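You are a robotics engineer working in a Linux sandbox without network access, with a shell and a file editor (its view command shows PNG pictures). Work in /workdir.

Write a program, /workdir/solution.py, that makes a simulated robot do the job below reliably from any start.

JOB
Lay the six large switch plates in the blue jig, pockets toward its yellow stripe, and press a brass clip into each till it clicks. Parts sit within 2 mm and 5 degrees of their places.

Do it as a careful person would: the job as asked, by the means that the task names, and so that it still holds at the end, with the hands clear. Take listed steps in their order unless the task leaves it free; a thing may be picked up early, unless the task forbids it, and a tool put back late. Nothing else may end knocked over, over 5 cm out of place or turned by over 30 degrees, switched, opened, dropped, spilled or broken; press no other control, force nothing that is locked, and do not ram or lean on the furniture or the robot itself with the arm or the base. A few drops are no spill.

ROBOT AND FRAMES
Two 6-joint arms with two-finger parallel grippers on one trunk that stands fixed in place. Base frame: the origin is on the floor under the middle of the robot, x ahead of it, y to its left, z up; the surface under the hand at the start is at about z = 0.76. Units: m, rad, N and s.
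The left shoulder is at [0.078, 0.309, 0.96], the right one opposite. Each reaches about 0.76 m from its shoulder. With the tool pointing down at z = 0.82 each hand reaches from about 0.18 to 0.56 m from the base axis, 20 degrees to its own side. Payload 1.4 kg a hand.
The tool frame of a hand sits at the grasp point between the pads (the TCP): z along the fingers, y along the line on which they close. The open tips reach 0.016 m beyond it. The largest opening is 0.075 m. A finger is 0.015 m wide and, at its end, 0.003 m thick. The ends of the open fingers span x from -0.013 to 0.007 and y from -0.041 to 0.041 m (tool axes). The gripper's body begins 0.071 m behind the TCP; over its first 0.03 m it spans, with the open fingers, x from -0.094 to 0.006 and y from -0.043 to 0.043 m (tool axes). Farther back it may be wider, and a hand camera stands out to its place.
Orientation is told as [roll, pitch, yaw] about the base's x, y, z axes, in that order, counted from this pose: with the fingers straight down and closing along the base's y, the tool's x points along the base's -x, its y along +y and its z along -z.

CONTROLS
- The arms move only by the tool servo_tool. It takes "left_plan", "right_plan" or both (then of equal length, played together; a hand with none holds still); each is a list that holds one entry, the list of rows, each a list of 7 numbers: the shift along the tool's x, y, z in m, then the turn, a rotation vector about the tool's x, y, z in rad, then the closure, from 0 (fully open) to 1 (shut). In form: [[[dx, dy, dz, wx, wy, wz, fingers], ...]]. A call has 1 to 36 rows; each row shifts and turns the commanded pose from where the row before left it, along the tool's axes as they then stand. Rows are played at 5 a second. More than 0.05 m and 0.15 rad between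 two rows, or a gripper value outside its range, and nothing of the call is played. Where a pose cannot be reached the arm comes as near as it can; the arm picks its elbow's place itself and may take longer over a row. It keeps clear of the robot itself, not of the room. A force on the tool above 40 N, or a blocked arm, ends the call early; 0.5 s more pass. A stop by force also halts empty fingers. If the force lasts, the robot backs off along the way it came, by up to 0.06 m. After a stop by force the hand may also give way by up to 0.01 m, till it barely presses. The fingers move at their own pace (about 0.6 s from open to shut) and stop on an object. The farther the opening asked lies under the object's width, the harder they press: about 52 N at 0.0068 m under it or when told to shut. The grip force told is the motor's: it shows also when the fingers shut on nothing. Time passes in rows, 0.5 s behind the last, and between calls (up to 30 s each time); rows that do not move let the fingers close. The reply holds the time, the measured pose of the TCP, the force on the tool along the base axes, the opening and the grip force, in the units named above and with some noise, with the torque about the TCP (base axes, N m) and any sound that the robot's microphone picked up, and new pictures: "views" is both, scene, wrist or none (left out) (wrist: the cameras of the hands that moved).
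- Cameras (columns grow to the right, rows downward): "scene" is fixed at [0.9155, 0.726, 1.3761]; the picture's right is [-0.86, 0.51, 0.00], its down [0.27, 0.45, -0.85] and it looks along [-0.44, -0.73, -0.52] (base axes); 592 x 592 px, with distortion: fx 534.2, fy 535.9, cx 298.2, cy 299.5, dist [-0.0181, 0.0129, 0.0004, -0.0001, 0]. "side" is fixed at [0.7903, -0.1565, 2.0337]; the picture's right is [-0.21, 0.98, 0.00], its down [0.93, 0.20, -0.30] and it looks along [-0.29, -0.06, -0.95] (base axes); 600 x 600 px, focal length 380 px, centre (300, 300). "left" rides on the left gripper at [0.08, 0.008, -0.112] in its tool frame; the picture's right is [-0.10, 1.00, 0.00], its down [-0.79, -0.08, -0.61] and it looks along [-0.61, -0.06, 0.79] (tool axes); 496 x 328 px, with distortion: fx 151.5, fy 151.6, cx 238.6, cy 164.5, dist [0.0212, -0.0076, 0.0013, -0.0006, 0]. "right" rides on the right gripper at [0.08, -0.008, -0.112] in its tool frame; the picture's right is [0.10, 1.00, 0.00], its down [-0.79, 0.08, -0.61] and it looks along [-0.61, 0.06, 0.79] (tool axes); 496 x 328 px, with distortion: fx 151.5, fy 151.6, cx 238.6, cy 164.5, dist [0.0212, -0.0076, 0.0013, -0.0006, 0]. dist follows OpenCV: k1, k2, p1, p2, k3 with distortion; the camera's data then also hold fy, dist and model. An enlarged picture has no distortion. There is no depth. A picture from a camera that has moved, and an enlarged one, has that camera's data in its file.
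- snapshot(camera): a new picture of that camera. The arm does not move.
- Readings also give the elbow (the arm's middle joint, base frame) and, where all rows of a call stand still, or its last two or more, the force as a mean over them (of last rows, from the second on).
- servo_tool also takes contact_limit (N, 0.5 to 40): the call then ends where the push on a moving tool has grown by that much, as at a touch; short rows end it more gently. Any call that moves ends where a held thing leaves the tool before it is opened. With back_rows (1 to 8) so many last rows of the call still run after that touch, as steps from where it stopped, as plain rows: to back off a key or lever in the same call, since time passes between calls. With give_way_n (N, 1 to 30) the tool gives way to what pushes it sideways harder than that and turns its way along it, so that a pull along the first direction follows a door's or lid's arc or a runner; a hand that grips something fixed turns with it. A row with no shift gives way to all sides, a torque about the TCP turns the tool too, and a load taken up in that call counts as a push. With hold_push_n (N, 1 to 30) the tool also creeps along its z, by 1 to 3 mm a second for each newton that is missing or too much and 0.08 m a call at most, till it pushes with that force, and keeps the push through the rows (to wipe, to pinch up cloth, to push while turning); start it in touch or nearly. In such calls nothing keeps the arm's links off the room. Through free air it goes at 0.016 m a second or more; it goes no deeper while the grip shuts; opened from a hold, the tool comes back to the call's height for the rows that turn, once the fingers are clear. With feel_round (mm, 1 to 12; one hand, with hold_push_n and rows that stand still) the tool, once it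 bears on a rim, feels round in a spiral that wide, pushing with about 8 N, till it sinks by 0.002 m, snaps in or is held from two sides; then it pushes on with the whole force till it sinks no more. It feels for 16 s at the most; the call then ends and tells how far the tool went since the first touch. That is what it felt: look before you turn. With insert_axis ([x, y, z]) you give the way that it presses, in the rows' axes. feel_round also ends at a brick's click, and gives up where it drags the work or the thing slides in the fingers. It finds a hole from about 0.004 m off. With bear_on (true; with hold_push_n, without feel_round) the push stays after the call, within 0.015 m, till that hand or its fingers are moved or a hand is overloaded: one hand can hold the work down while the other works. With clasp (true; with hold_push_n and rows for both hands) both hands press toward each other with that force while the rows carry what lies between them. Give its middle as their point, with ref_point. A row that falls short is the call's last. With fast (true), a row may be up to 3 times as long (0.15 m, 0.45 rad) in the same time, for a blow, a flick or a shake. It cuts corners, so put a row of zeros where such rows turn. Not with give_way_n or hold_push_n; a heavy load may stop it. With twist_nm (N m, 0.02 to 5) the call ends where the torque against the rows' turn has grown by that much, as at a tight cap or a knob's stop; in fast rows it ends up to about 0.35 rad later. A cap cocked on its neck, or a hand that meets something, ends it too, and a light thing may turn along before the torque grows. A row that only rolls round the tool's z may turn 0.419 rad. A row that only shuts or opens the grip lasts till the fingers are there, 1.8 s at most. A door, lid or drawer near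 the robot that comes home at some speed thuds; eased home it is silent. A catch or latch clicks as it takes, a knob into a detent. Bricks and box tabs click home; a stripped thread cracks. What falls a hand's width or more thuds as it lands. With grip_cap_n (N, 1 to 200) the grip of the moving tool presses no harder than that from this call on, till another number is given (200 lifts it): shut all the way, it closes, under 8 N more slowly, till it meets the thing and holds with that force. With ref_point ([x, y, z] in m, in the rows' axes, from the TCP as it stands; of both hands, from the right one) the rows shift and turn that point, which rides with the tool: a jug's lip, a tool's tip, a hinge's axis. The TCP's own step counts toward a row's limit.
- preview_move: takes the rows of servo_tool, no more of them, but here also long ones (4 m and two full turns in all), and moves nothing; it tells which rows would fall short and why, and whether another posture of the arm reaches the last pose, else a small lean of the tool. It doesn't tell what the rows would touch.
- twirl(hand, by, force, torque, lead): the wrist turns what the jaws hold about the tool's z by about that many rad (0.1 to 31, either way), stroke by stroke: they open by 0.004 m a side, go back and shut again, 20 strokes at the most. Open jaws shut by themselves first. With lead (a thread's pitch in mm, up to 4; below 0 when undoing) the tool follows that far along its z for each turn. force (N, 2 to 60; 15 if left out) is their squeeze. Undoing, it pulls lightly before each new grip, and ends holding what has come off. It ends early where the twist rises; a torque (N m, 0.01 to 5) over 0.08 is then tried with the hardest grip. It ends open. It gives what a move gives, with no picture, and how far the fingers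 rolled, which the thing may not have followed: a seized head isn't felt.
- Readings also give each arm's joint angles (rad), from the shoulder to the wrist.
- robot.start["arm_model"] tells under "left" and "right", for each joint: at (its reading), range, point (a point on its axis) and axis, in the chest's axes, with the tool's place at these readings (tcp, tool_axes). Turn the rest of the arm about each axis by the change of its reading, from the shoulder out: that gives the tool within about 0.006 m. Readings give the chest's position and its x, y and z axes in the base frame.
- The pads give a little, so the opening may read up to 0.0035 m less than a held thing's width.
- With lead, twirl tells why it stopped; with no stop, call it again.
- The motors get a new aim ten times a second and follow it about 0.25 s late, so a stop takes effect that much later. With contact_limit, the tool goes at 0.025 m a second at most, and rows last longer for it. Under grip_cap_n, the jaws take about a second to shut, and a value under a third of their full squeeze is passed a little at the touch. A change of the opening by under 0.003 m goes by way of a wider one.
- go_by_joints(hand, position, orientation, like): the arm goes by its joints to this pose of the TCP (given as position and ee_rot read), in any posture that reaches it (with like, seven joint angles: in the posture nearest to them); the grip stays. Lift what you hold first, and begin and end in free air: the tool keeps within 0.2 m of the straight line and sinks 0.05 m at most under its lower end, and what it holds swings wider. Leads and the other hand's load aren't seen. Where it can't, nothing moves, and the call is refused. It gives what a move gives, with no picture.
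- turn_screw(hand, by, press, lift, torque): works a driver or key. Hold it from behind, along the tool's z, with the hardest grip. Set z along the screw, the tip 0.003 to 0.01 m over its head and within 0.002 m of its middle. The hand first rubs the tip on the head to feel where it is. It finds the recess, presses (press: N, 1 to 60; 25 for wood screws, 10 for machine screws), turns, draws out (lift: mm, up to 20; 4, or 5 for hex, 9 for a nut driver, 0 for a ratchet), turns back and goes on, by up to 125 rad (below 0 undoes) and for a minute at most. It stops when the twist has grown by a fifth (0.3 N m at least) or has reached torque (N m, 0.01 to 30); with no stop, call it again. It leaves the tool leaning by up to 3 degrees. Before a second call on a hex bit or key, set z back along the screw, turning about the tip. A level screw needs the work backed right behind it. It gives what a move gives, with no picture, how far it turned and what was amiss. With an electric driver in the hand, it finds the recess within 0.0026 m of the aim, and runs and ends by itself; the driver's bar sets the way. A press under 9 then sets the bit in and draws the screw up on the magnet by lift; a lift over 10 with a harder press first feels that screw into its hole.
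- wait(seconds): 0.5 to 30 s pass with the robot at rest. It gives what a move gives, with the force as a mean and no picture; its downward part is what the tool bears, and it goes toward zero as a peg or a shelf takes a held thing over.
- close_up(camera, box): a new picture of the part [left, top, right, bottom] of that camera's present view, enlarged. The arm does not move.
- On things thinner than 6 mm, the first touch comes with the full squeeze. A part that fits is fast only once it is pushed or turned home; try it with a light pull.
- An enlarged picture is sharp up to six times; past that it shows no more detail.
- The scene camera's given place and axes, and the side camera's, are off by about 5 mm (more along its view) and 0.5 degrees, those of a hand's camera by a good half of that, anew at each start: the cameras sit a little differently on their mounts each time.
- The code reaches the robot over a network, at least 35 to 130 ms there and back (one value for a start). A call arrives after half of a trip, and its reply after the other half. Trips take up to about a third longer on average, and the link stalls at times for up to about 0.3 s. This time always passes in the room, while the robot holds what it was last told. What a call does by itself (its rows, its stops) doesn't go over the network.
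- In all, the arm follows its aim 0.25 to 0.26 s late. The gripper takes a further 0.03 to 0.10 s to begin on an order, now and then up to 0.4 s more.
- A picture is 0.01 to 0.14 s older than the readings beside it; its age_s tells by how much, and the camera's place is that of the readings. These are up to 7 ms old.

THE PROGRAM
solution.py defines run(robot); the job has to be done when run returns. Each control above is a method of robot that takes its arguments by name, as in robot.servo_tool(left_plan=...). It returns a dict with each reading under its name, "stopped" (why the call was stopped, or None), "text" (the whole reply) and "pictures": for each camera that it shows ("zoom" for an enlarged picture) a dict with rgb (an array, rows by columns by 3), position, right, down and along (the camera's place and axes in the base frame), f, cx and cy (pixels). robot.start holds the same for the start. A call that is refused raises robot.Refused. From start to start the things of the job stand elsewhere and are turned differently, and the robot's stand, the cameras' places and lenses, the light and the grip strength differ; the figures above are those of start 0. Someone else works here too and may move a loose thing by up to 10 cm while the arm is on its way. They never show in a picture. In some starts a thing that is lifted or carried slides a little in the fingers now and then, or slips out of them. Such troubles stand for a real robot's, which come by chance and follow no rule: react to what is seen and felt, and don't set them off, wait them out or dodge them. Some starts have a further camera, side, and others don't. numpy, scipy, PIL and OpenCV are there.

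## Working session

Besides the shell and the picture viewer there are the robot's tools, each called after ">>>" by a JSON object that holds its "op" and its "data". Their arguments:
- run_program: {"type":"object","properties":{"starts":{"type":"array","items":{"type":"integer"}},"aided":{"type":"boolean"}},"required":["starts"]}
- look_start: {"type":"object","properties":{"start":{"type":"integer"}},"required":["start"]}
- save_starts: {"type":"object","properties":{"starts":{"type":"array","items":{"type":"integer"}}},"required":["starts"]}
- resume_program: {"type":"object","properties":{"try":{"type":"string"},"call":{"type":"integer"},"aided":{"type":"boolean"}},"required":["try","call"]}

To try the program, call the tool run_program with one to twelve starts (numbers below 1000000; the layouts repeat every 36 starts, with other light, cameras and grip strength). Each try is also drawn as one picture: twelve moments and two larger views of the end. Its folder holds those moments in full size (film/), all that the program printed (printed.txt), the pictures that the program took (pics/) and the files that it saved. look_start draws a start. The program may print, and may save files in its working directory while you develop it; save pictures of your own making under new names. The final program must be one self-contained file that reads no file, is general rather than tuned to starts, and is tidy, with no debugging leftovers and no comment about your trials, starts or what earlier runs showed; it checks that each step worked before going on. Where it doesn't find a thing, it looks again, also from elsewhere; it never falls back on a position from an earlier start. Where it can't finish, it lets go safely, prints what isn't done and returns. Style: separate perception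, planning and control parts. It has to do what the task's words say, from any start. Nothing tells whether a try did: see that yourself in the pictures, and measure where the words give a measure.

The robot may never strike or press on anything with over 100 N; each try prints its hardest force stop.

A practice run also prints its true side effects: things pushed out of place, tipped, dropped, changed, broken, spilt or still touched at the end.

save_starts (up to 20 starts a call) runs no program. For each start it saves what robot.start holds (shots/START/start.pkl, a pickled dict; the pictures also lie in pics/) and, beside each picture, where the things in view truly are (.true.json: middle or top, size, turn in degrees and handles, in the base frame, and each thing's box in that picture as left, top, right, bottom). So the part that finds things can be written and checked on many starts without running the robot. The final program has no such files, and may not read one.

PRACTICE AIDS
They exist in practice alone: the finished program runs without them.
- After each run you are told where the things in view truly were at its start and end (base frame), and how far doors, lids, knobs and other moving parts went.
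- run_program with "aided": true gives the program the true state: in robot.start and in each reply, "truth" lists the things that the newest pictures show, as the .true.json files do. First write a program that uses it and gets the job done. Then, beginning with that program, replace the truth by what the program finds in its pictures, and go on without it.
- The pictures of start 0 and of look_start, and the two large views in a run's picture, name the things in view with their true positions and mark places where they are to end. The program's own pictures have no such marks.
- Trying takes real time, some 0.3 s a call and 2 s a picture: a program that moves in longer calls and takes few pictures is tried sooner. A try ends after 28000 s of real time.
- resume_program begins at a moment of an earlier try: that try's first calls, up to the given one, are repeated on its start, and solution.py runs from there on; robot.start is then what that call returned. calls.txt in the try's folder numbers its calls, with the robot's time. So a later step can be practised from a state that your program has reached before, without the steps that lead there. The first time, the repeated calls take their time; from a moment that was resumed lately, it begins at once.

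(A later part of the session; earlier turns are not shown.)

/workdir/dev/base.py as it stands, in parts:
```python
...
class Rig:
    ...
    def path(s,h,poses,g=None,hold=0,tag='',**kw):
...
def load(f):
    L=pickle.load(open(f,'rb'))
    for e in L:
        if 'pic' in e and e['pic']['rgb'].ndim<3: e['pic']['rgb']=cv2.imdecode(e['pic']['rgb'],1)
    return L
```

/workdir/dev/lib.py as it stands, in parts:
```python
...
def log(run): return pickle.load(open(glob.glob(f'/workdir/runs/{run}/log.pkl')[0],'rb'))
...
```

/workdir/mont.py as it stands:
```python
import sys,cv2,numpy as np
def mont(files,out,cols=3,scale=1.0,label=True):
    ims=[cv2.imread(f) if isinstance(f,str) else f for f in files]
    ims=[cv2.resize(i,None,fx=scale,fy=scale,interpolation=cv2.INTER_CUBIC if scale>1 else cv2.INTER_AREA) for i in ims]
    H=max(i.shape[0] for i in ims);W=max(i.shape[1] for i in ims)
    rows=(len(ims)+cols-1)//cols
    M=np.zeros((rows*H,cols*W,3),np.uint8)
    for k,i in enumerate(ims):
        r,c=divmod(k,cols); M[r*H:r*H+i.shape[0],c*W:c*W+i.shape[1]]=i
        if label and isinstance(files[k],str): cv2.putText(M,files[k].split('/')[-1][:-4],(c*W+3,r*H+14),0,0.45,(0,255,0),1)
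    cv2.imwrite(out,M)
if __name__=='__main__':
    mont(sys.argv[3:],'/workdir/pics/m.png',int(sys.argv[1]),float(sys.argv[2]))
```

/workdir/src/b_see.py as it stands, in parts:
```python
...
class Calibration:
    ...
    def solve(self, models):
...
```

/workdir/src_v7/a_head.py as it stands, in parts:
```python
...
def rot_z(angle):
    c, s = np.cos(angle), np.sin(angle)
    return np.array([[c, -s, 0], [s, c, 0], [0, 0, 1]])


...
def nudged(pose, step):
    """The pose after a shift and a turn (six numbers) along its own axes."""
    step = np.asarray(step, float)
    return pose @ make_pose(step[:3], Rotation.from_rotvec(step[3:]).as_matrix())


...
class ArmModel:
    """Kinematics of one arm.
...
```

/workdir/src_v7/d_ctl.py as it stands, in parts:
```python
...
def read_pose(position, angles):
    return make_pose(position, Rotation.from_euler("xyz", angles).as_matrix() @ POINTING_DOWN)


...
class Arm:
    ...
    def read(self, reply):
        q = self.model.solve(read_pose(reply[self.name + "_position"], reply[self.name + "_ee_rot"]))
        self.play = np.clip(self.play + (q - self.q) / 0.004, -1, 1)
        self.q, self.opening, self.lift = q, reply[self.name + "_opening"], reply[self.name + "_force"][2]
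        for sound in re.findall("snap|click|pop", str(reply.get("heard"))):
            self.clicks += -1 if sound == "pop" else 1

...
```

```bash
cd /workdir && cat src/a_head.py src/c_plan.py
```

```text
"""Lay six switch plates in the blue jig and click a brass clip into each.

The file has five parts: geometry and the arm model, perception, planning,
control of one arm, and the job itself.  Poses are 4 x 4 matrices in the base
frame.  A part's frame has its origin in the middle of its foot and x along its
length (on a plate: toward the pocket).  The jig's frame has its origin in the
middle of its top face and x toward the stripe.
"""
import copy
import itertools
import re
from collections import defaultdict
from contextlib import suppress
from dataclasses import dataclass, field, replace
from functools import cached_property

import cv2
import numpy as np
from scipy import fft
from scipy.optimize import least_squares, linear_sum_assignment
from scipy.spatial.transform import Rotation

MM = 1e-3
DEG = np.pi / 180
TABLE_Z = 0.76


class Setback(Exception):
    """A step did not work; the job looks again and carries on."""


# ======================================================================
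# Geometry and the arm model
# ======================================================================

def rot_x(angle):
    c, s = np.cos(angle), np.sin(angle)
    return np.array([[1, 0, 0], [0, c, -s], [0, s, c]])


def rot_y(angle):
    c, s = np.cos(angle), np.sin(angle)
    return np.array([[c, 0, s], [0, 1, 0], [-s, 0, c]])


def rot_z(angle):
    c, s = np.cos(angle), np.sin(angle)
    return np.array([[c, -s, 0], [s, c, 0], [0, 0, 1]])


def make_pose(position=(0, 0, 0), rotation=np.eye(3)):
    pose = np.eye(4)
    pose[:3, :3], pose[:3, 3] = rotation, position
    return pose


def inverse(pose):
    return make_pose(-pose[:3, :3].T @ pose[:3, 3], pose[:3, :3].T)


def carry(pose, points):
    """Points given in the frame `pose`, expressed in its parent frame."""
    return np.asarray(points, float) @ pose[:3, :3].T + pose[:3, 3]


def carry_each(poses, points):
    """The same points carried by each of many poses."""
    return points @ poses[:, :3, :3].transpose(0, 2, 1).copy() + poses[:, None, :3, 3]


def nudged(pose, step):
    """The pose after a shift and a turn (six numbers) along its own axes."""
    step = np.asarray(step, float)
    return pose @ make_pose(step[:3], Rotation.from_rotvec(step[3:]).as_matrix())


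def step_between(a, b):
    """The six numbers that nudge pose a into pose b."""
    change = inverse(a) @ b
    return np.r_[change[:3, 3], Rotation.from_matrix(change[:3, :3]).as_rotvec()]


def raised(pose, height):
    return make_pose((0, 0, height)) @ pose


def yaw_of(pose):
    return np.arctan2(pose[1, 0], pose[0, 0])


def wrapped(angle, period=2 * np.pi):
    return (angle + period / 2) % period - period / 2


def lying_frame(pose, size):
    """The frame of the face that a box lies on, and the box's size along that frame's axes."""
    turns = [rot_x(quarter * np.pi / 2) for quarter in range(4)] + [rot_y(np.pi / 2), rot_y(-np.pi / 2)]
    turn = max(turns, key=lambda turn: pose[2, :3] @ turn[:, 2])
    turned = np.abs(turn.T) @ size
    return pose @ make_pose((0, 0, size[2] / 2), turn) @ make_pose((0, 0, -turned[2] / 2)), turned


def lies_level(pose):
    """Tell whether one of a pose's axes is upright."""
    return np.abs(pose[2, :3]).max() > np.cos(0.06)


def resting_pose(size, turn):
    """The pose of a box that has been turned over and lies on the origin."""
    return make_pose((0, 0, np.abs(turn[2]) @ size / 2), turn) @ make_pose((0, 0, -size[2] / 2))


def levelled(pose, like, period):
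    """The pose set upright and turned by whole periods to face most nearly as `like` does."""
    return make_pose(pose[:3, 3], rot_z(yaw_of(like) + wrapped(yaw_of(pose) - yaw_of(like), period)))


def distance(a, b):
    """Horizontal distance between two poses."""
    return np.hypot(*(a[:2, 3] - b[:2, 3]))


def grid(*steps):
    """All combinations of some coordinates given in mm."""
    return np.array(list(itertools.product(*steps))) * MM


def box_corners(half_x, half_y, bottom, top):
    return np.array(list(itertools.product((-half_x, half_x), (-half_y, half_y), (bottom, top))))


POINTING_DOWN = np.diag([-1.0, 1.0, -1.0])
TIP_Z = 16 * MM
TIP_FRONT, TIP_BACK = 7 * MM, -4.5 * MM
FULL_OPENING = 75 * MM

# Sections of a finger along the tool's z: (z, thickness, x of its back edge).
FINGER_SECTIONS = np.array([(16, 3, -4.5), (8, 4, -13), (-12, 7, -30), (-48, 24, -65), (-72, 26, -90)]) * MM

# Points on the gripper's body and on its camera, in the tool frame.
HAND_BULK = np.r_[grid(range(-94, 7, 20), np.linspace(-43, 43, 5), [-71]), grid((75, 95), (-25, 0, 25), [-98])]


def hand_rotation(yaw, tilt=0.0, roll=0.0):
    """Tool axes for a hand that faces `yaw` and whose fingers lean forward by `tilt`."""
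    return rot_z(yaw) @ rot_y(-tilt) @ rot_x(roll) @ POINTING_DOWN


class ArmModel:
    """Kinematics of one arm.

    The joints are base, shoulder, elbow, wrist pitch, wrist roll and spin; at
    zero the upper arm is upright and the tool points down.  `nominal` is the
    pose that the motors report, `actual` the one that calibration expects.
    """

    RADIAL, UPPER, FORE, WRIST = 0.02, 0.264, np.array([0.245, 0, 0.06]), 0.074
    TOOL = np.array([-0.044, 0, -0.1663])
    REACH = 0.76
    LOWER_LIMITS = np.array([-2.0, -1.0, -1.04, -2.6, -1.4, -1.98])
    UPPER_LIMITS = np.array([2.0, 1.95, 1.2, -0.09, 1.4, 1.98])

    # Errors: joint offsets, camera mount, sag per unit of load, backlash, and the base's place.
    TYPICAL = np.r_[np.zeros(12), 0, 0.012, 0.005, 0.17, 0.16, 0,
                    -0.003, -0.001, -0.0003, -0.0007, -0.002, -0.0013, np.zeros(3)]
    SPREAD = np.r_[0.008, 0.02, 0.02, 0.05, 0.04, 0.04, [3 * MM] * 3, [0.005] * 3,
                   1e-4, 0.004, 0.006, 0.03, 0.05, 1e-4, [0.001] * 6, 10 * MM, 10 * MM, 5 * MM]

    def __init__(self, side, mount):
        self.side = side
        self.base = np.array([0.06, 0.3 * side, 0.96])
        self.stated_mount = mount
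        self.errors = self.TYPICAL.copy()

    @property
    def mount(self):
        """The camera's pose in the tool frame."""
        return nudged(self.stated_mount, self.errors[6:12])

    def nominal(self, q):
        turn = rot_z(q[0])
        place = self.base + turn @ (self.RADIAL, 0, 0)
        for angle, link in zip(q[1:4], ((0, 0, self.UPPER), self.FORE, (0, 0, -self.WRIST))):
            turn = turn @ rot_y(angle)
            place = place + turn @ link
        turn = turn @ rot_x(q[4]) @ rot_z(q[5])
        return make_pose(place + turn @ self.TOOL, turn @ POINTING_DOWN)

    def solve(self, pose):
        """Joints with this nominal pose; beyond reach, those of the stretched arm."""
        turn = pose[:3, :3] @ POINTING_DOWN
        wrist = pose[:3, 3] - turn @ self.TOOL - self.base
        base = np.arctan2(wrist[1], wrist[0])
        hand = rot_z(-base) @ turn
        pitch = np.arctan2(hand[0, 2], hand[2, 2])
        out = np.hypot(wrist[0], wrist[1]) - self.RADIAL + self.WRIST * np.sin(pitch)
        up = wrist[2] + self.WRIST * np.cos(pitch)
        a, b = self.UPPER, np.linalg.norm(self.FORE)
        bend = np.arccos(np.clip((out ** 2 + up ** 2 - a ** 2 - b ** 2) / (2 * a * b), -1, 1))
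        shoulder = np.arctan2(out, up) - np.arctan2(b * np.sin(bend), a + b * np.cos(bend))
        elbow = bend - np.arctan2(self.FORE[0], self.FORE[2])
        return np.array([base, shoulder, elbow, pitch - shoulder - elbow,
                         -np.arcsin(hand[1, 2]), np.arctan2(hand[1, 0], hand[1, 1])])

    def loads(self, q):
        """Rough gravity torque on each joint, in kg m."""
        pitch = rot_y(q[1] + q[2] + q[3])
        hand = pitch @ rot_x(q[4]) @ rot_z(q[5]) @ (-0.005, 0, -0.05)
        wrist = hand[0] - self.WRIST * pitch[0, 2]
        fore = 2 * (rot_y(q[1] + q[2]) @ self.FORE)[0] + wrist
        return np.array([0, 3 * self.UPPER * np.sin(q[1]) + fore, fore, wrist, -hand[1] * pitch[2, 2], 0])

    def deviation(self, q, play):
        return self.errors[:6] + self.errors[12:18] * self.loads(q) + self.errors[18:24] * play

    def actual(self, q, play=0.0):
        """`play` tells for each joint which way it moved last, from -1 to 1."""
        return make_pose(self.errors[24:]) @ self.nominal(q + self.deviation(q, play))

    def motors(self, pose, play=0.0):
        """Motor angles that put the tool at this actual pose."""
        true = self.solve(make_pose(-self.errors[24:]) @ pose)
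        return true - self.deviation(true - self.deviation(true, play), play)

    def slack(self, pose):
        """How far (rad) the tightest joint is inside its limits; below 0 if out of reach."""
        q = self.motors(pose)
        return np.minimum(q - self.LOWER_LIMITS, self.UPPER_LIMITS - q).min()

    def bearing(self, point):
        return np.arctan2(point[1] - self.base[1], point[0] - self.base[0])


# ======================================================================
# Planning
# ======================================================================

def park_joints(side):
    return np.array([0.75 * side, 0.1, 0.0, -0.15, 0.0, 0.0])


def view_pose(model, point, yaw, tilt, span, angle=18 * DEG, roll=0.0):
    """Tool pose whose camera is `span` from a point and sees it `angle` off the tool's z.

    The fingertips are 30 degrees off; points at smaller angles are clear of them.
    """
    rotation = hand_rotation(yaw, tilt, roll)
    sight = rotation @ (-np.sin(angle), 0, np.cos(angle))
    return make_pose(np.asarray(point) - span * sight - rotation @ model.mount[:3, 3], rotation)


def lowest_point(model, tool):
    """Height above the table of the fingertips or the camera, whichever is lower."""
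    tip, camera = carry(tool, [(0, 0, TIP_Z), model.mount[:3, 3]])[:, 2]
    return min(tip, camera - 0.02) - TABLE_Z


def clear_of_trunk(model, tool):
    return all(x > 0.16 or abs(y) > 0.42 for x, y, _ in carry(tool, [model.mount[:3, 3], ArmModel.TOOL]))


def plan_view(model, point, span, tilt=0.0, turn=0.0, roll=0.0, angle=18 * DEG, clearance=0.04):
    """A pose that views the point much as asked and that the arm reaches, or None."""
    for more_span, more_tilt in itertools.product((0, 0.04, 0.08, 0.14, 0.2), np.arange(0, 45, 5) * DEG):
        if tilt + more_tilt < 42 * DEG:
            pose = view_pose(model, point, model.bearing(point) + turn, tilt + more_tilt, span + more_span, angle, roll)
            out = np.hypot(*(pose[:2, 3] - model.base[:2]))
            if model.slack(pose) > 0.05 and lowest_point(model, pose) > clearance and out > 0.2 and clear_of_trunk(model, pose):
                return pose
    return None


def plan_lift(model, pose, height):
    """The pose `height` higher, drawn in toward the shoulder as far as the arm needs."""
    inward = rot_z(model.bearing(pose[:3, 3])) @ (-1, 0, 0)
    options = [make_pose(inward * pull) @ raised(pose, height) for pull in np.arange(0, 0.1, 0.002)]
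    return next((option for option in options if model.slack(option) > 0), max(options, key=model.slack))


def survey_points(model, shift=0.0):
    """Places on the table that together cover one arm's reach; `shift` moves them between those."""
    rings = ((0.3, (-50, -18, 14, 45)), (0.41, (42, 18, -6, -30)), (0.52, (-28, -8, 12, 32)), (0.64, (26, 10, -6, -22)))
    return [model.base * (1, 1, 0) + rot_z(-model.side * (bearing + 10 * shift) * DEG) @ (out + 0.05 * shift, 0, TABLE_Z)
            for out, bearings in rings for bearing in bearings]


def points_round(place):
    """Places to look at for a part that may have been moved."""
    return [place + rot_z(quarter * np.pi / 2) @ (0.075, 0, 0) for quarter in range(4)]


def points_along(start, end):
    """Places to look at for a part that left the fingers on the way between two others."""
    return list(np.linspace(start, end, int(np.linalg.norm(end - start) / 0.07) + 2))


@dataclass(eq=False)
class Part:
    """A loose part where it was last seen, whether it lies askew, and the grasps that failed on it."""
    kind: Kind
    pose: np.ndarray
    askew: bool = False
    failed: list = field(default_factory=list)

    @property
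    def hopeless(self):
        return len(self.failed) >= 8

    @property
    def foot(self):
        return lying_frame(self.pose, self.kind.size)[0]

    @property
    def size(self):
        return lying_frame(self.pose, self.kind.size)[1]


class Obstacles:
    """Boxes to keep clear of, each given by the pose of its foot and its size."""

    def __init__(self, boxes):
        self.frames = np.array([inverse(pose @ make_pose((0, 0, size[2] / 2))) for pose, size in boxes])
        self.halves = np.array([size / 2 for _, size in boxes])

    def room(self, points):
        """Least distance of some points from the boxes; below 0 inside one."""
        local = np.einsum("bij,pj->pbi", self.frames[:, :3, :3], points) + self.frames[:, :3, 3]
        return (np.abs(local) - self.halves).max(2).min()


GAPS = np.array([8, 6, 4.5, 3.5, 2.5]) * MM
TILTS = np.arange(0, 49, 3) * DEG
SEATING_TILTS = TILTS[:8]
RIGHTING_TILTS = {PLATE: np.array([47, -33]) * DEG, CLIP: np.array([42, -25]) * DEG}


@dataclass
class Grasp:
    """A way to hold a box of some size: the hand faces `quarter` right angles from its x axis."""
    size: np.ndarray
    quarter: int
    tilt: float
    ahead: float = 0.0
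    deep: bool = False
    gap: float = GAPS[0]

    @property
    def width(self):
        return self.size[1 - self.quarter % 2]

    @property
    def height(self):
        """Height of the fingertips above the foot; unless deep, they stay clear of a seat's rim."""
        return 3.5 * MM if self.deep else self.size[2] - 4.8 * MM

    @property
    def hold(self):
        """The tool's pose in the frame of the foot."""
        back = TIP_FRONT * min(1 - self.tilt / (45 * DEG), 1)
        height = self.height + (TIP_FRONT - TIP_BACK) * max(-np.sin(self.tilt), 0)
        corner = rot_z(self.quarter * np.pi / 2) @ (self.ahead - back, 0, height)
        rotation = hand_rotation(self.quarter * np.pi / 2, self.tilt)
        return make_pose(corner - rotation @ (TIP_FRONT, 0, TIP_Z), rotation)

    @property
    def outline(self):
        """Points on the opened fingers, the gripper's body and the camera, in the tool frame."""
        fingers = [(x, side * (self.width / 2 + y), z) for z, thickness, back in FINGER_SECTIONS[:3]
                   for x in np.linspace(back, TIP_FRONT, 4) for y in (0, self.gap + thickness) for side in (-1, 1)]
        return np.r_[fingers, HAND_BULK]

    def rolled(self, tilt):
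        """The tool's pose over a spot on which the held box comes to rest when the hand leans by another tilt."""
        hold = make_pose(rotation=hand_rotation(self.quarter * np.pi / 2, tilt))
        box = carry(hold @ inverse(self.hold), box_corners(*self.size[:2] / 2, 0, self.size[2]))
        tips = carry(hold, [(x, 0, TIP_Z) for x in (TIP_FRONT, TIP_BACK)])
        return make_pose(-np.r_[box.mean(0)[:2], np.r_[box, tips][:, 2].min()]) @ hold


@dataclass
class Move:
    """One arm takes a part to its seat in a slot or, with no slot, to a spot on the table.

    `goal` is the part's pose in the seat, or else the tool's pose at the spot.
    """
    cost: float
    model: ArmModel
    part: Part
    grasp: Grasp
    goal: np.ndarray
    slot: int = None


def plan_glide(model, tool, gap=GAPS[0]):
    """A far and a near pose from which the hand glides down and outward to `tool`.

    On that way no joint stands still or turns back, so that their friction is predictable.
    """
    outward = rot_z(model.bearing(tool[:3, 3]))
    return [make_pose(outward @ offset) @ tool for offset in ((-0.016, 0.005 * model.side, 0.024), (-0.4 * gap, 0, 0.009))]


def strain(model, tool):
    """The cost of working at a pose: a straight elbow makes the arm coarse, and the trunk cramps it."""
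    if model.slack(tool) < 0.02 or not clear_of_trunk(model, tool) or model.slack(plan_glide(model, tool)[0]) < 0:
        return np.inf
    x, y, _ = carry(tool, ArmModel.TOOL)
    cramp = max(min(0.25 - x, 0.25 - abs(y)), 0)
    return (min(model.motors(tool)[2] + 0.4, 0) / 0.3) ** 2 + (cramp / 0.02) ** 2


def tilt_cost(tilt):
    return (tilt / 0.3) ** 2 + 0.3 * (tilt > 0)


def fit_fingers(grasp, tool, obstacles):
    """Open a grasp as wide as its surroundings allow; gives the cost of the narrowness."""
    for grasp.gap in GAPS:
        lack = max(2 * MM - obstacles.room(carry(tool, grasp.outline)), 0)
        if not lack:
            break
    return (GAPS[0] - grasp.gap) / (3 * MM) + lack / (0.3 * MM)


def plan_grasps(model, part, obstacles):
    """The grasps that an arm can make on a part, each with its cost, the cheapest first."""
    foot, size, options = part.foot, part.size, []
    if np.hypot(*(foot[:2, 3] - model.base[:2])) > model.REACH:
        return options
    for quarter, shift, deep in itertools.product(range(4), (0, -1, 1, -2, 2), {False, part.askew}):
        for tilt in TILTS:
            grasp = Grasp(size, quarter, tilt, shift * size[quarter % 2] / 7, deep or tilt > SEATING_TILTS[-1])
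            tool = foot @ grasp.hold
            effort = strain(model, tool)
            if effort < np.inf:
                lowest = tool if part.askew else raised(tool, 2.1 * MM - grasp.height)
                cost = effort + tilt_cost(tilt) + fit_fingers(grasp, lowest, obstacles) + 0.8 * abs(shift)
                cost += 0.5 * (quarter % 2) + 2 * (part.askew and not deep) + 3 * part.failed.count((model.side, quarter))
                options.append((cost, grasp))
                if tilt >= SEATING_TILTS[-1] and effort < 1:
                    break
    return sorted(options, key=lambda option: option[0])


def seating_cost(model, kind, grasp, jig, slot):
    """The cost of putting a part held like this in a slot, and the pose in which it would sit."""
    seat = jig @ seat_pose(kind, slot)
    seats = [seat @ make_pose(rotation=rot_z(turn)) for turn in np.arange(0, 6, kind.period)]
    effort, seat = min(((strain(model, seat @ grasp.hold), seat) for seat in seats), key=lambda pair: pair[0])
    return 2 * effort if effort < 2.3 and grasp.tilt <= SEATING_TILTS[-1] else np.inf, seat


def plan_seating(model, part, grasps, jig, slot):
    """The cheapest move that takes a part straight to a slot, or None."""
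    best = None
    for cost, grasp in grasps:
        if best and cost >= best.cost:
            break
        if grasp.tilt <= SEATING_TILTS[-1]:
            more, seat = seating_cost(model, part.kind, grasp, jig, slot)
            if cost + more < (best.cost if best else np.inf):
                best = Move(cost + more, model, part, grasp, seat, slot)
    return best


def seating_holds(models, kind, jig, slot):
    """The cheapest holds with which a slot can be served, each as cost, arm and hold."""
    holds = []
    for model, quarter in itertools.product(models, range(4)):
        grasps = [Grasp(kind.size, quarter, tilt) for tilt in SEATING_TILTS]
        holds.append(min(((tilt_cost(grasp.tilt) + seating_cost(model, kind, grasp, jig, slot)[0], model, grasp.hold)
                          for grasp in grasps), key=lambda hold: hold[0]))
    return [hold for hold in holds if hold[0] < min(cost for cost, _, _ in holds) + 2.5]


def plan_push(models, seat):
    """The arm and the tool pose with which shut fingertips rest on the clip in a seat."""
    grasps = [Grasp(CLIP.size, quarter, tilt, 2 * MM) for quarter in range(4) for tilt in SEATING_TILTS]
    pushes = [(model, raised(seat @ grasp.hold, CLIP.size[2] - grasp.height), grasp.tilt)
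              for model in models for grasp in grasps]
    return min(pushes, key=lambda push: strain(*push[:2]) + tilt_cost(push[2]))[:2]


class FreeSpace:
    """The spots near the jig where a part of some kind can be put down and taken up again at any angle."""

    def __init__(self, kind, obstacles, clutter, jig):
        self.obstacles, self.clutter = obstacles, clutter
        radius = np.hypot(*kind.size[:2]) / 2 + 0.02
        disc = np.array([(x, y, 5 * MM) for x, y in itertools.product(np.linspace(-radius, radius, 17), repeat=2)
                         if np.hypot(x, y) <= radius])
        spots = grid(np.arange(260, 600, 20), np.arange(-420, 421, 20), [0]) + (0, jig[1, 3], TABLE_Z)
        self.spots = [spot for spot in spots if clutter.at(spot + disc) < 0.012 and obstacles.room(spot + disc) > 0]

    def risk(self, tool):
        """The cost of bringing a leaning hand's body or camera down near known or unknown things."""
        bulk = carry(tool, HAND_BULK)
        low = bulk[bulk[:, 2] < TABLE_Z + 0.04]
        if not len(low):
            return 0.0
        beneath = (low[:, None] + grid(*[range(-12, 13, 4)] * 2, [0])).reshape(-1, 3)
        return np.inf if self.obstacles.room(low) < 8 * MM else min(10 * self.clutter.at(beneath), 1.5)


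def plan_spot(model, tool, hold, space, next_holds, toward):
    """The tool pose that puts down a part now held at `tool` where one of the next holds can take over, or None."""
    def suits(model, tool, limit):
        effort = strain(model, tool)
        return effort < limit and effort + space.risk(tool) < limit

    facing = np.arctan2(-hold[0, 1], hold[1, 1])
    spots = sorted(space.spots, key=lambda spot: np.linalg.norm(spot - tool[:3, 3]) + np.linalg.norm(spot - toward))
    for limit, spot, turn in itertools.product((0.6, 2.3), spots, np.array([0, 30, -30, 60, -60, 90, -90]) * DEG):
        goal = make_pose(spot, rot_z(model.bearing(spot) + turn - facing))
        if (suits(model, goal @ hold, limit) and any(suits(other, goal @ then, limit) for _, other, then in next_holds)
                and all(model.slack(step) > -0.01 and clear_of_trunk(model, step)
                        for step in plan_carry(model, tool, goal @ hold, 0.028))):
            return goal @ hold
    return None


def plan_staging(model, part, grasps, space, next_holds, toward):
    """The cheapest move of a part to a free spot from where one of the next holds can take over."""
    tried = set()
    for cost, grasp in grasps:
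        if grasp.quarter not in tried and cost < grasps[0][0] + 3:
            tried.add(grasp.quarter)
            goal = plan_spot(model, part.foot @ grasp.hold, grasp.hold, space, next_holds, toward)
            if goal is not None:
                return Move(cost, model, part, grasp, goal)
    return None


def upright_holds(models, size):
    return [(0.0, model, Grasp(size, quarter, 0).hold) for model in models for quarter in range(4)]


def righting_grasps(part):
    """Pairs of a grasp and a hold at release that roll a tipped part toward its foot."""
    top, both = part.foot[:3, :3].T @ part.pose[:3, 2], RIGHTING_TILTS[part.kind]
    for quarter, (first, last) in itertools.product(range(4), (both, both[::-1])):
        if top @ rot_z(quarter * np.pi / 2)[:, 0] * np.sign(first) < -0.5 or top[2] < -0.5 and quarter % 2:
            grasp = Grasp(part.size, quarter, first, deep=True)
            yield grasp, grasp.rolled(last)


def plan_rescue(models, part, obstacles, space):
    """A move that takes a part that lies askew to a free spot, rolling it over if it has tipped; or None."""
    place, righting = part.pose[:3, 3], list(righting_grasps(part))
    on_table = part.foot[2, 3] < TABLE_Z + 6 * MM and lies_level(part.pose)
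    for (grasp, release), model in itertools.product(righting if on_table else (), models):
        tool = part.foot @ grasp.hold
        if strain(model, tool) + space.risk(tool) + fit_fingers(grasp, tool, obstacles) + len(part.failed) < 3:
            goal = plan_spot(model, tool, release, space, upright_holds(models, part.size), place)
            if goal is not None:
                return Move(0.0, model, part, grasp, goal)
    next_holds = [(0.0, model, grasp.hold) for model in models for grasp, _ in righting]
    moves = [plan_staging(model, part, plan_grasps(model, part, obstacles), space,
                          next_holds or upright_holds(models, part.size), place) for model in models]
    return min(filter(None, moves), key=lambda move: move.cost, default=None)


def plan_move(models, grasps, slots, jig, space):
    """The next move, given for each part the grasps of each arm; None if no part can be moved."""
    parts = [part for part in grasps if any(grasps[part].values())]
    if not parts:
        return None
    kind = parts[0].kind
    holds = [seating_holds(models, kind, jig, slot) for slot in slots]
    direct, costs = {}, np.zeros((len(parts), len(slots)))
    for (i, part), (j, slot) in itertools.product(enumerate(parts), enumerate(slots)):
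        moves = filter(None, (plan_seating(model, part, grasps[part][model], jig, slot) for model in models))
        direct[i, j] = min(moves, key=lambda move: move.cost, default=None)
        staged = min((options[0][0] + then + (5 if model is taker else 6 + 4 * options[0][1].tilt)
                      for model, options in grasps[part].items() if options for then, taker, _ in holds[j]), default=100)
        if direct[i, j] and direct[i, j].cost > staged:
            direct[i, j] = None
        costs[i, j] = (direct[i, j].cost if direct[i, j] else staged) + distance(part.pose, jig @ slot_pose(slot))

    for i, j in sorted(zip(*linear_sum_assignment(costs)), key=lambda pair: costs[pair]):
        if direct[i, j]:
            return direct[i, j]
        model, options = min(((m, o) for m, o in grasps[parts[i]].items() if o), key=lambda pair: pair[1][0][0])
        for next_holds in (holds[j], upright_holds(models, kind.size)):
            move = plan_staging(model, parts[i], options, space, next_holds, (jig @ slot_pose(slots[j]))[:3, 3])
            if move:
                return move
    return None


def squared(held, quarter):
    """A part's pose in the tool frame once the closing fingers have centred and squared it."""
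    across = held[:3, 1 - quarter % 2]
    turn = Rotation.from_rotvec(np.cross(across * np.sign(across[1]), (0, 1, 0))).as_matrix()
    return make_pose(held[:3, 3] * (1, 0, 1), turn @ held[:3, :3])


def plan_carry(model, start, goal, height):
    """Tool poses that lift a held part, take it across level, and end `height` over the goal."""
    turns = [model.motors(pose) for pose in (start, goal)]
    sweep = (turns[1] - turns[0]) @ (1, 0, 0, 0, 0, 1)
    sweep += wrapped(np.arctan2(*goal[1::-1, 1]) - np.arctan2(*start[1::-1, 1]) - sweep)
    unturned = make_pose(goal[:3, 3], rot_z(-sweep) @ goal[:3, :3])
    rest = Rotation.from_matrix(unturned[:3, :3] @ start[:3, :3].T).as_rotvec()
    count = int(max(distance(start, goal) / 0.022, abs(sweep) / 0.12)) + 1
    way = []
    for share in np.linspace(0, 1, count + 1):
        place = start[:3, 3] + share * (goal[:3, 3] - start[:3, 3])
        rotation = rot_z(share * sweep) @ Rotation.from_rotvec(share * rest).as_matrix() @ start[:3, :3]
        way.append(plan_lift(model, make_pose((*place[:2], goal[2, 3]), rotation), height))
    return way


def plan_insertions(model, kind, seat, held):
    """Ways to seat a held part, as lists of tool poses, the easiest for the arm first.

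    The arm is too coarse to hit the seat outright.  So one corner of the part dips
    into it, is drawn against both walls, and the part is then levelled there.
    """
    pull, level = (15, -0.4) if kind is PLATE else (9, 0)
    stages = np.array([(4.5, 4, 1), (4.5, -9, 1), (-pull, -9, 1), (-pull, -9, 0.25), (-2, -10, level)])
    ways = []
    for signs in np.array(list(itertools.product((-1, 1), repeat=2))):
        corner = np.r_[signs * kind.size[:2] / 2, 0]
        dip = 3.2 * MM / kind.size[1::-1] * signs[::-1] * (-1, 1)
        way = []
        for inward, height, share in stages:
            pose = nudged(seat, (0, 0, 0, *dip * share, 0))
            aim = corner + np.r_[-signs * inward * MM, kind.seat_depth + height * MM]
            way.append(make_pose(carry(seat, aim) - carry(pose, corner)) @ pose @ inverse(held))
        if model.slack(way[0]) > 0 and model.slack(way[-1]) > -0.04:
            ways.append(way)
    return sorted(ways, key=lambda way: -model.motors(way[0])[2])
```

```bash
cd /workdir && cat > /tmp/oor2.py <<'E'
exec(open('/workdir/dev/lib.py').read())
for run,a,b in (('025_start26',255,300),('024_start61',240,285)):
    L=log(run); print(run)
    m=ArmModel(-1,np.eye(4))
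    cmd=None
    for e in L:
        if e['tag']!='call' or e['n']!='servo_tool' or 'right_plan' not in e['kw']: continue
        r=e['r']; meas=read_pose(r['right_position'],r['right_ee_rot'])
        if cmd is None:
            st=pickle.load(open(f'/workdir/runs/{run}/log.pkl','rb'))
            # back out the start from the first call
            cmd=meas.copy(); first=True
            for row in e['kw']['right_plan'][0]: pass
            continue
        for row in e['kw']['right_plan'][0]: cmd=nudged(cmd,row[:6])
        if a<=e['call']<=b:
            q=m.solve(meas); qc=m.solve(cmd)
            print(e['call'],len(e['kw']['right_plan'][0]),'d',rot_z(-q[0])@(meas-cmd)[:3,3]*1e3,'dq',(q-qc)*1e3,'q2 %.3f'%q[2],'OOR' if 'out of reach' in r['text'] else '', r['stopped'] or '')
E
OMP_NUM_THREADS=1 python3 /tmp/oor2.py
```

```text
025_start26
255 2 d [ 4.57  -1.747  8.143] dq [  1.081  -3.681 -26.568  16.91  -13.174   1.871] q2 -0.556  
256 7 d [ 1.933  0.422 -6.529] dq [  7.596  27.485 -25.573   8.171 -19.721  -3.427] q2 -0.451  
257 2 d [ -1.428  -1.483 -11.716] dq [  1.635  16.196  16.557 -21.496 -13.348   0.508] q2 -0.477  
259 23 d [1.889 4.76  2.533] dq [ 9.92  -3.518 -1.468 -4.862 -6.162 -9.978] q2 -0.601  
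261 13 d [ 3.603  4.057 10.214] dq [  3.006 -31.087  21.606 -22.597  14.51   -0.267] q2 -0.656  
262 7 d [5.662 2.897 9.699] dq [  2.374 -18.463   1.058 -12.444   9.174  -2.545] q2 -0.801  
264 10 d [16.508  1.467 19.796] dq [  1.831 -24.357 -21.747 -25.435   2.172  -4.951] q2 -1.043  
265 16 d [ 7.493  2.523 16.674] dq [  1.633 -38.684  15.12  -16.333   9.399  -1.38 ] q2 -1.053  
266 16 d [ 0.6    1.627 13.402] dq [  2.519 -70.694  91.651 -37.856   1.027  -2.902] q2 -1.239 OOR 
267 8 d [ 9.26   6.944 21.137] dq [ 11.576 -45.784  12.342 -19.037   2.19  -15.944] q2 -0.885  
268 10 d [ 4.037 -0.015 16.937] dq [  2.351 -46.626  30.433 -27.664 -10.213 -10.888] q2 -0.716  
270 32 d [ 6.075  0.125 14.56 ] dq [  0.539 -29.801   6.953 -29.728  -0.651  -7.718] q2 -0.019  
271 8 d [10.002 -1.151 31.746] dq [ -0.053 -67.713  22.21  -40.632 -10.755   2.917] q2 -0.126  
273 33 d [ 6.61   3.978 28.08 ] dq [  7.64  -84.048  58.504 -51.651   0.061   1.901] q2 -0.647  
275 8 d [ 4.013  4.747 16.142] dq [  3.354 -48.649  31.669 -30.967  18.531   4.279] q2 -0.371  
276 7 d [11.359  3.16  30.324] dq [  1.81  -78.298  40.876 -47.23   12.886  -0.864] q2 -0.477  
278 10 d [13.121  2.896 34.742] dq [  2.185 -82.39   37.295 -39.212   9.745  -1.978] q2 -0.593  
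279 16 d [ 9.944  2.331 33.779] dq [  1.999 -81.874  36.841 -25.464   6.722  -3.818] q2 -0.590  
280 15 d [12.968  2.199 33.069] dq [  1.686 -70.406  18.797 -24.429   7.583   0.205] q2 -0.609  
281 16 d [ 9.95   2.152 31.469] dq [  1.16  -79.288  41.286 -33.181   8.793  -1.083] q2 -0.586  
282 15 d [11.06   2.606 31.932] dq [  1.639 -69.22   18.978 -17.281  10.005  -0.651] q2 -0.610  
283 15 d [10.413  2.074 34.205] dq [  1.441 -87.971  48.608 -38.168   7.398  -1.29 ] q2 -0.580  
284 15 d [11.657  2.86  33.824] dq [  2.456 -78.616  31.548 -28.254   8.334  -4.036] q2 -0.598  
285 7 d [ 6.138  5.699 16.21 ] dq [ 12.484 -40.307  21.323 -26.205  -8.173 -14.7  ] q2 -0.387  
286 16 d [ 7.902  4.882 27.434] dq [  9.033 -85.121  62.563 -61.178  -2.743 -13.812] q2 -0.631  
288 12 d [ 5.612  5.458 16.368] dq [  7.628 -41.271  19.052 -29.098   6.39  -15.171] q2 -0.325  
289 7 d [10.311  5.236 30.211] dq [  3.352 -79.193  44.175 -50.541  19.3    -7.487] q2 -0.402  
291 10 d [11.321  3.54  30.43 ] dq [  0.884 -69.571  28.893 -32.831  17.105  -5.761] q2 -0.555  
292 16 d [12.54   3.398 32.422] dq [  1.927 -73.08   28.639 -34.758  13.775  -1.172] q2 -0.545  
293 16 d [11.372  3.597 31.482] dq [  2.371 -76.87   39.613 -41.839  12.399  -6.869] q2 -0.532  
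294 15 d [ 9.991  2.804 30.723] dq [  0.135 -74.057  35.372 -31.97   15.661  -3.168] q2 -0.539  
295 15 d [13.058  3.158 31.424] dq [ -0.148 -62.151  10.479 -21.885  18.714  -3.073] q2 -0.566  
296 16 d [ 8.297  4.241 30.324] dq [  3.019 -79.674  47.318 -36.644  14.108  -6.947] q2 -0.529  
297 15 d [ 9.304  3.192 30.724] dq [  0.269 -75.548  38.078 -31.914  16.701  -7.425] q2 -0.542  
298 8 d [15.068  4.234 35.72 ] dq [  1.838 -81.463  33.711 -44.198  16.026 -16.811] q2 -0.534  
299 3 d [13.293  4.733 14.811] dq [  2.791 -40.417  35.435 -73.438  16.183 -15.763] q2 -0.523  
300 15 d [10.335  3.018 28.445] dq [  0.191 -64.996  26.348 -28.828  16.222  -5.874] q2 -0.550  
024_start61
240 6 d [ 3.819 -2.976  5.462] dq [ -8.607   4.492 -28.247  13.138  12.242   6.405] q2 -0.802  
242 10 d [ 5.201 -1.538  3.47 ] dq [ -7.219  25.792 -63.378  27.974  17.535  10.025] q2 -0.991  
243 5 d [ 6.359  0.525 16.922] dq [ -2.867  -2.365 -58.971  41.379  12.524  -1.206] q2 -0.947  
244 3 d [ -0.099   0.393 -14.448] dq [ -3.371  41.639 -27.745   1.738  13.873   0.473] q2 -0.917  
245 12 d [13.735 -2.359 20.45 ] dq [ -5.96   -3.001 -68.517  20.46    7.081   6.36 ] q2 -1.024  
246 16 d [12.974 -2.148 18.686] dq [ -5.839  -2.974 -61.013  11.083   8.015   5.92 ] q2 -1.150  
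247 16 d [ 9.858 -2.384 16.693] dq [ -6.093   1.016 -62.763  18.566   7.494   5.716] q2 -1.267  
248 16 d [ 6.938 -1.485 14.959] dq [ -4.76  -76.929 102.719 -70.85    8.346   5.102] q2 -1.228 OOR 
249 8 d [ -2.08    1.753 -12.214] dq [  3.849  -6.472  61.363 -54.395  -3.063  -3.845] q2 -0.856  
250 2 d [-2.644  4.4   -9.94 ] dq [  4.539 -33.873 107.023 -71.77   11.747   0.799] q2 -0.978  
251 2 d [ -2.506   3.013 -11.644] dq [  1.407 -15.811  77.675 -50.689  14.285   3.143] q2 -1.048  
252 21 d [ -5.715  -0.583 -12.804] dq [ -3.661  -0.977  47.746 -29.519   9.868   4.377] q2 -0.635  
254 12 d [ -5.047   1.482 -12.309] dq [  3.507   3.055  41.511 -29.448  -4.651 -10.069] q2 -0.601  
255 6 d [-3.77  -2.367  3.105] dq [ -5.061 -38.236  63.437 -30.744   2.962   2.152] q2 -0.717  
257 12 d [-0.577 -0.552  6.819] dq [ -5.037 -78.597 134.299 -74.194  14.408   2.927] q2 -1.009  
258 17 d [-0.477 -2.097  7.133] dq [  -5.868 -117.336  212.342 -110.807   10.194   11.573] q2 -1.118  
259 17 d [ 0.375 -1.505  8.254] dq [ -5.44  -65.567 102.283 -48.675  11.847   9.732] q2 -1.228 OOR 
260 8 d [-5.995 -0.218 -5.893] dq [-2.506 -7.703 36.227 -9.282  6.506 -1.982] q2 -0.853  
261 1 d [-5.011 -2.274 -9.422] dq [ -8.027 -20.936  77.281 -43.552  15.587  11.505] q2 -0.899  
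262 7 d [-5.092 -1.579 -7.507] dq [-3.533  5.661 13.746  4.615  2.204 -0.882] q2 -0.783  
264 6 d [-5.912 -0.86  -5.479] dq [-5.769  2.287 13.588  8.872 17.166 15.391] q2 -0.604  
265 6 d [-1.837 -5.718  8.864] dq [-11.32  -37.817  40.25  -12.018   6.145  11.513] q2 -0.723  
267 9 d [-1.466 -2.201  8.844] dq [ -9.723 -61.453  90.838 -45.219  22.699  11.874] q2 -0.897  
268 16 d [-2.655 -3.626  8.318] dq [ -9.99  -64.647  98.592 -43.155  14.329   8.29 ] q2 -0.958  
269 16 d [-0.514 -3.247  8.056] dq [ -8.602 -68.285 108.541 -56.528  13.036  12.624] q2 -1.006  
270 6 d [-3.016 -1.076  3.97 ] dq [ -4.805 -24.206  32.155  -2.709   9.5    -2.513] q2 -1.009  
271 3 d [-5.51  -1.682 -8.851] dq [ -6.023  -8.288  48.464 -21.232  10.084  -1.926] q2 -0.974  
272 13 d [-0.361 -4.387  8.921] dq [-12.066 -68.133 104.896 -48.876  17.953  11.713] q2 -1.090  
273 3 d [-0.044 -4.075  8.921] dq [-11.096 -73.311 115.781 -57.51   15.725   8.57 ] q2 -1.079  
274 26 d [-3.213  1.313  6.604] dq [ -1.105 -36.003  32.79  -13.975  11.095   2.508] q2 0.136  
276 12 d [-9.546 -0.546  6.135] dq [ -3.946 -40.945  38.123   5.397   8.562   8.203] q2 0.326  
277 16 d [-9.628 -0.21   5.853] dq [ -2.942 -41.037  39.762   3.351   7.467   5.83 ] q2 0.333  
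278 16 d [-9.661  0.702  5.387] dq [ -2.708 -38.949  37.791   5.867  11.278   0.859] q2 0.333  
279 30 d [-1.984  1.334 15.928] dq [ -0.191 -54.367  23.773  10.318   8.53    0.541] q2 0.120  
281 1 d [-5.881 -0.352 10.765] dq [  0.702 -50.925  42.249  -5.862  -2.476   7.208] q2 0.117  
282 2 d [-5.803 -0.56  10.665] dq [  1.071 -49.878  40.945  -4.716  -4.95    5.634] q2 0.115  
283 10 d [-6.176  1.697 -0.745] dq [  6.608 -10.367  15.477   8.614  -7.854  -8.561] q2 0.382  
285 9 d [-10.243   0.413   5.978] dq [ -2.944 -42.218  40.111   5.632  11.808   9.107] q2 0.345  
```

```bash
cd /workdir && cat > /tmp/ap.py <<'E'
exec(open('/workdir/dev/lib.py').read())
run=sys.argv[1]; a,b=int(sys.argv[2]),int(sys.argv[3])
for e in log(run):
    if a<=e['call']<=b and e['tag']=='approach': print(e['call'],e['attempt'],'miss',e['miss']*1e3,'trim',rot_z(-e['q'][0])@e['trim']*1e3,'q',e['q'])
    if a<=e['call']<=b and e['tag']=='move': print('move',e['grasp'],e['cost'],e['slot'],e['pose'][:3,3])
E
OMP_NUM_THREADS=1 python3 /tmp/ap.py 025_start26 255 285;  OMP_NUM_THREADS=1 python3 /tmp/ap.py 024_start61 235 275
cat > /tmp/far.py <<'E'
exec(open('/workdir/dev/lib.py').read())
import os
rows=[]
for d in sorted(glob.glob('/workdir/runs/02[0145]_start*')):
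    run=os.path.basename(d)
    try: L=log(run)
    except Exception: continue
    for e in L:
        if e['tag']=='approach': rows.append((e['q'][2],e['attempt'],*(e['miss']*1e3),*(rot_z(-e['q'][0])@e['trim']*1e3)))
R=np.array(rows)
for lo,hi in ((-1.3,-1.0),(-1,-.9),(-.9,-.8),(-.8,-.6),(-.6,-.3),(-.3,0),(0,1.2)):
    s=R[(R[:,0]>lo)&(R[:,0]<=hi)]
    print(lo,hi,len(s),'first',(s[:,1]==0).sum(),'miss',s[:,2:5].mean(0),s[:,2:5].std(0),'needed trim',(s[:,2:5]+s[:,5:8]).mean(0),(s[:,2:5]+s[:,5:8]).std(0))
E
OMP_NUM_THREADS=1 python3 /tmp/far.py
```

```text
move (1, np.float64(0.3665191429188092), np.float64(0.0), np.float64(0.008)) 6.5446443685415225 5 [ 0.593 -0.459  0.76 ]
264 0 miss [ 2.407 -0.142  3.817] trim [-1.664 -0.785  2.599] q [-0.265  1.302 -1.043 -0.49  -0.293 -1.095]
265 1 miss [9.785 0.73  3.575] trim [-0.221 -0.978  5.271] q [-0.265  1.306 -1.053 -0.452 -0.3   -1.091]
move (3, np.float64(0.0), np.float64(0.0), np.float64(0.008)) 0.5 None [ 0.576 -0.479  0.773]
move (1, np.float64(0.3665191429188092), np.float64(0.0), np.float64(0.008)) 6.247283233885073 5 [ 0.578 -0.468  0.759]
278 0 miss [-8.088 -0.376 -9.415] trim [-7.181 -0.417 -7.   ] q [-0.29   1.055 -0.593 -0.836 -0.256 -0.887]
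279 1 miss [-4.921 -1.509 -8.561] trim [-7.513  0.716 -7.   ] q [-0.288  1.054 -0.59  -0.823 -0.256 -0.891]
280 2 miss [-8.106 -1.326 -7.889] trim [-7.369  0.219 -7.   ] q [-0.289  1.066 -0.609 -0.821 -0.256 -0.886]
281 3 miss [-4.332 -1.385 -4.849] trim [-7.445  0.472 -7.   ] q [-0.289  1.057 -0.586 -0.83  -0.255 -0.888]
282 4 miss [-6.264 -1.085 -6.938] trim [-7.301 -0.014 -7.   ] q [-0.29   1.068 -0.61  -0.814 -0.257 -0.887]
283 5 miss [-4.941 -1.477 -7.469] trim [-7.342  0.126 -7.   ] q [-0.29   1.049 -0.58  -0.835 -0.253 -0.888]
284 6 miss [-6.947 -0.778 -8.734] trim [-7.206 -0.33  -7.   ] q [-0.29   1.059 -0.598 -0.825 -0.26  -0.89 ]
move (0, np.float64(0.3665191429188092), np.float64(-0.016), np.float64(0.008)) 7.26998070564823 3 [ 0.618 -0.47   0.756]
242 0 miss [ 0.994 -1.18   1.911] trim [-3.724  4.529  1.142] q [-0.311  1.283 -0.991 -0.638  0.153  0.43 ]
245 0 miss [ 8.518 -1.648  3.07 ] trim [-3.703  4.546  1.142] q [-0.307  1.307 -1.024 -0.607  0.15   0.423]
246 1 miss [ 4.274 -1.308  2.833] trim [1.401 2.908 3.291] q [-0.309  1.369 -1.15  -0.545  0.151  0.425]
247 2 miss [ 4.864 -0.927  2.857] trim [3.964 1.625 5.274] q [-0.312  1.426 -1.267 -0.474  0.151  0.427]
move (0, np.float64(0.3665191429188092), np.float64(-0.016), np.float64(0.008)) 9.36699071514777 3 [ 0.618 -0.466  0.756]
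257 0 miss [ 5.28  -0.206  6.334] trim [ 4.146 -0.198  7.   ] q [-0.307  1.298 -1.009 -0.609  0.119  0.339]
258 1 miss [ 2.116 -0.079  6.276] trim [ 7.314 -0.393  7.   ] q [-0.308  1.352 -1.118 -0.55   0.123  0.348]
move (0, np.float64(0.3665191429188092), np.float64(-0.016), np.float64(0.008)) 12.473225922769954 3 [ 0.617 -0.47   0.755]
267 0 miss [ 4.273 -0.719  2.181] trim [-0.192  2.018  2.338] q [-0.306  1.236 -0.897 -0.689  0.123  0.342]
268 1 miss [ 2.894 -0.65   1.258] trim [2.37  1.305 3.864] q [-0.307  1.264 -0.958 -0.649  0.123  0.339]
269 2 miss [-0.912 -0.292  0.774] trim [4.107 0.66  4.745] q [-0.307  1.287 -1.006 -0.632  0.122  0.345]
272 0 miss [-0.986  0.329 -0.   ] trim [4.105 0.668 4.745] q [-0.309  1.33  -1.09  -0.587  0.127  0.342]
-1.3 -1.0 32 first 11 miss [ 1.233 -0.195  0.784] [3.149 0.882 3.246] needed trim [1.583 0.623 0.756] [3.564 1.158 5.531]
-1 -0.9 16 first 10 miss [ 1.101 -0.329 -0.183] [1.36  1.02  1.437] needed trim [ 0.347  0.499 -0.873] [2.831 1.295 2.988]
-0.9 -0.8 22 first 18 miss [ 0.232 -0.642 -0.298] [2.057 0.912 1.694] needed trim [-0.63  -0.001 -1.189] [1.852 1.595 2.04 ]
-0.8 -0.6 338 first 195 miss [-1.416 -0.201 -0.614] [2.308 0.891 1.962] needed trim [-3.14   0.28  -1.851] [3.137 2.242 2.966]
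-0.6 -0.3 1018 first 563 miss [-0.775 -0.089 -0.346] [1.951 1.023 1.671] needed trim [-1.891  0.087 -0.917] [3.161 2.206 3.107]
-0.3 0 735 first 473 miss [ 0.123 -0.082  0.224] [1.427 1.321 1.434] needed trim [0.324 0.021 0.645] [2.104 2.493 2.53 ]
0 1.2 893 first 562 miss [0.415 0.098 0.481] [1.445 1.286 1.51 ] needed trim [ 0.684 -0.316  1.281] [1.912 1.753 2.335]
```

```bash
cd /workdir && python3 - <<'E'
import pickle,glob
s=pickle.load(open(sorted(glob.glob('shots/*/start.pkl'))[0],'rb'))
for j in s['arm_model']['right']['joints'] if isinstance(s['arm_model']['right'],dict) and 'joints' in s['arm_model']['right'] else [s['arm_model']['right']]: print(j)
E
cat > /tmp/q2.py <<'E'
exec(open('/workdir/dev/lib.py').read())
import os
for d in sorted(glob.glob('/workdir/runs/0[12]*_start*')):
    run=os.path.basename(d)
    try: L=log(run)
    except Exception: continue
    for e in L:
        if e['tag']=='call' and 'out of reach' in e['r'].get('text',''):
            print(run,e['call'],[l for l in e['r']['text'].split('\n') if 'out of reach' in l][0][:190], e['r']['left_joint angles' if 'left_plan' in e['kw'] else 'right_joint angles'])
E
OMP_NUM_THREADS=1 python3 /tmp/q2.py | cut -c1-260 | tail -30
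```

```text
{'at': [0.28117, 0.22864, 0.0, 1.58092, 1.31598, 1.5598, 0.28117], 'range': [[-2.58309, 3.01942], [-1.53589, 2.05949], [0.0, 0.0], [0.03491, 3.05433], [-1.53589, 1.53589], [0.03491, 3.10669], [-2.05949, 2.05949]], 'point': [[0.06, -0.3, -0.0409], [0.0792, -0.2944, 0.0], [0.0792, -0.2944, 0.0], [0.1367, -0.2778, 0.2571], [0.379, -0.2078, 0.2575], [0.4181, -0.1966, 0.1841], [0.3806, -0.207, 0.1482]], 'axis': [[0.0, 0.0, 1.0], [-0.2774, 0.9607, 0.0], [0.0, 0.0, 0.0], [-0.2774, 0.9607, 0.0], [-0.2774, 0.9607, 0.0], [-0.9606, -0.2774, -0.0161], [0.0124, 0.015, -0.9998]], 'slides': [False, False, False, False, False, False, False], 'tcp': [0.3382, -0.205, 0.0167], 'tool_axes': [[-0.9999, 0.0001, -0.0124], [-0.0001, 0.9999, 0.015], [0.0124, 0.015, -0.9998]]}
017_start1 484 left hand out of reach, approached as far as the arm can: row 5 (row 5: joint 4 at its end (1 is at the shoulder); short by 0.005 m and 0.07 rad) [0.318, 1.311, 0.0, 0.473, 1.527, 1.311, 0.841]
017_start1 487 left hand out of reach, approached as far as the arm can: row 2 (row 2: joint 4 at its end (1 is at the shoulder); short by 0.006 m and 0.0 rad) [0.316, 1.314, 0.0, 0.515, 1.522, 1.311, 0.841]
017_start25 546 left hand out of reach, approached as far as the arm can: row 4 (row 4: joint 4 at its end (1 is at the shoulder); short by 0.005 m and 0.0 rad) [0.876, 1.141, 0.0, 0.916, 1.52, 1.599, 0.052]
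017_start25 549 left hand out of reach, approached as far as the arm can: row 3 (row 3: joint 4 at its end (1 is at the shoulder); short by 0.006 m and 0.0 rad) [0.876, 1.141, 0.0, 0.915, 1.525, 1.597, 0.054]
019_start16 329 right hand out of reach, approached as far as the arm can: row 6 (row 6: the arm would meet the robot's body; short by 0.004 m and 0.0 rad) [1.18, 0.691, 0.0, 1.574, 0.909, 1.593, -1.342]
019_start16 330 right hand out of reach, approached as far as the arm can: row 1 (row 1: the arm would meet the robot's body; short by 0.004 m and 0.105 rad) [1.175, 0.693, 0.0, 1.562, 0.883, 1.593, -1.342]
021_start23 569 left hand out of reach, approached as far as the arm can: row 5 (row 5: the arm would meet the robot's body; short by 0.003 m and 0.0 rad) [0.997, 0.234, 0.0, 2.405, 0.105, 2.122, 1.751]
024_start61 248 right hand out of reach, approached as far as the arm can: row 1 (row 1: the arm can't take that pose from this posture; short by 0.006 m and 0.035 rad) [-0.312, 1.408, 0.0, 0.337, 1.079, 1.419, -0.428]
024_start61 259 right hand out of reach, approached as far as the arm can: row 1 (row 1: the arm can't take that pose from this posture; short by 0.005 m and 0.0 rad) [-0.309, 1.41, 0.0, 0.328, 1.091, 1.447, -0.349]
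025_start26 266 right hand out of reach, approached as far as the arm can: row 14 (row 14: the arm can't take that pose from this posture; short by 0.01 m and 0.017 rad) [-0.264, 1.405, 0.0, 0.323, 1.237, 1.864, 1.093]
```

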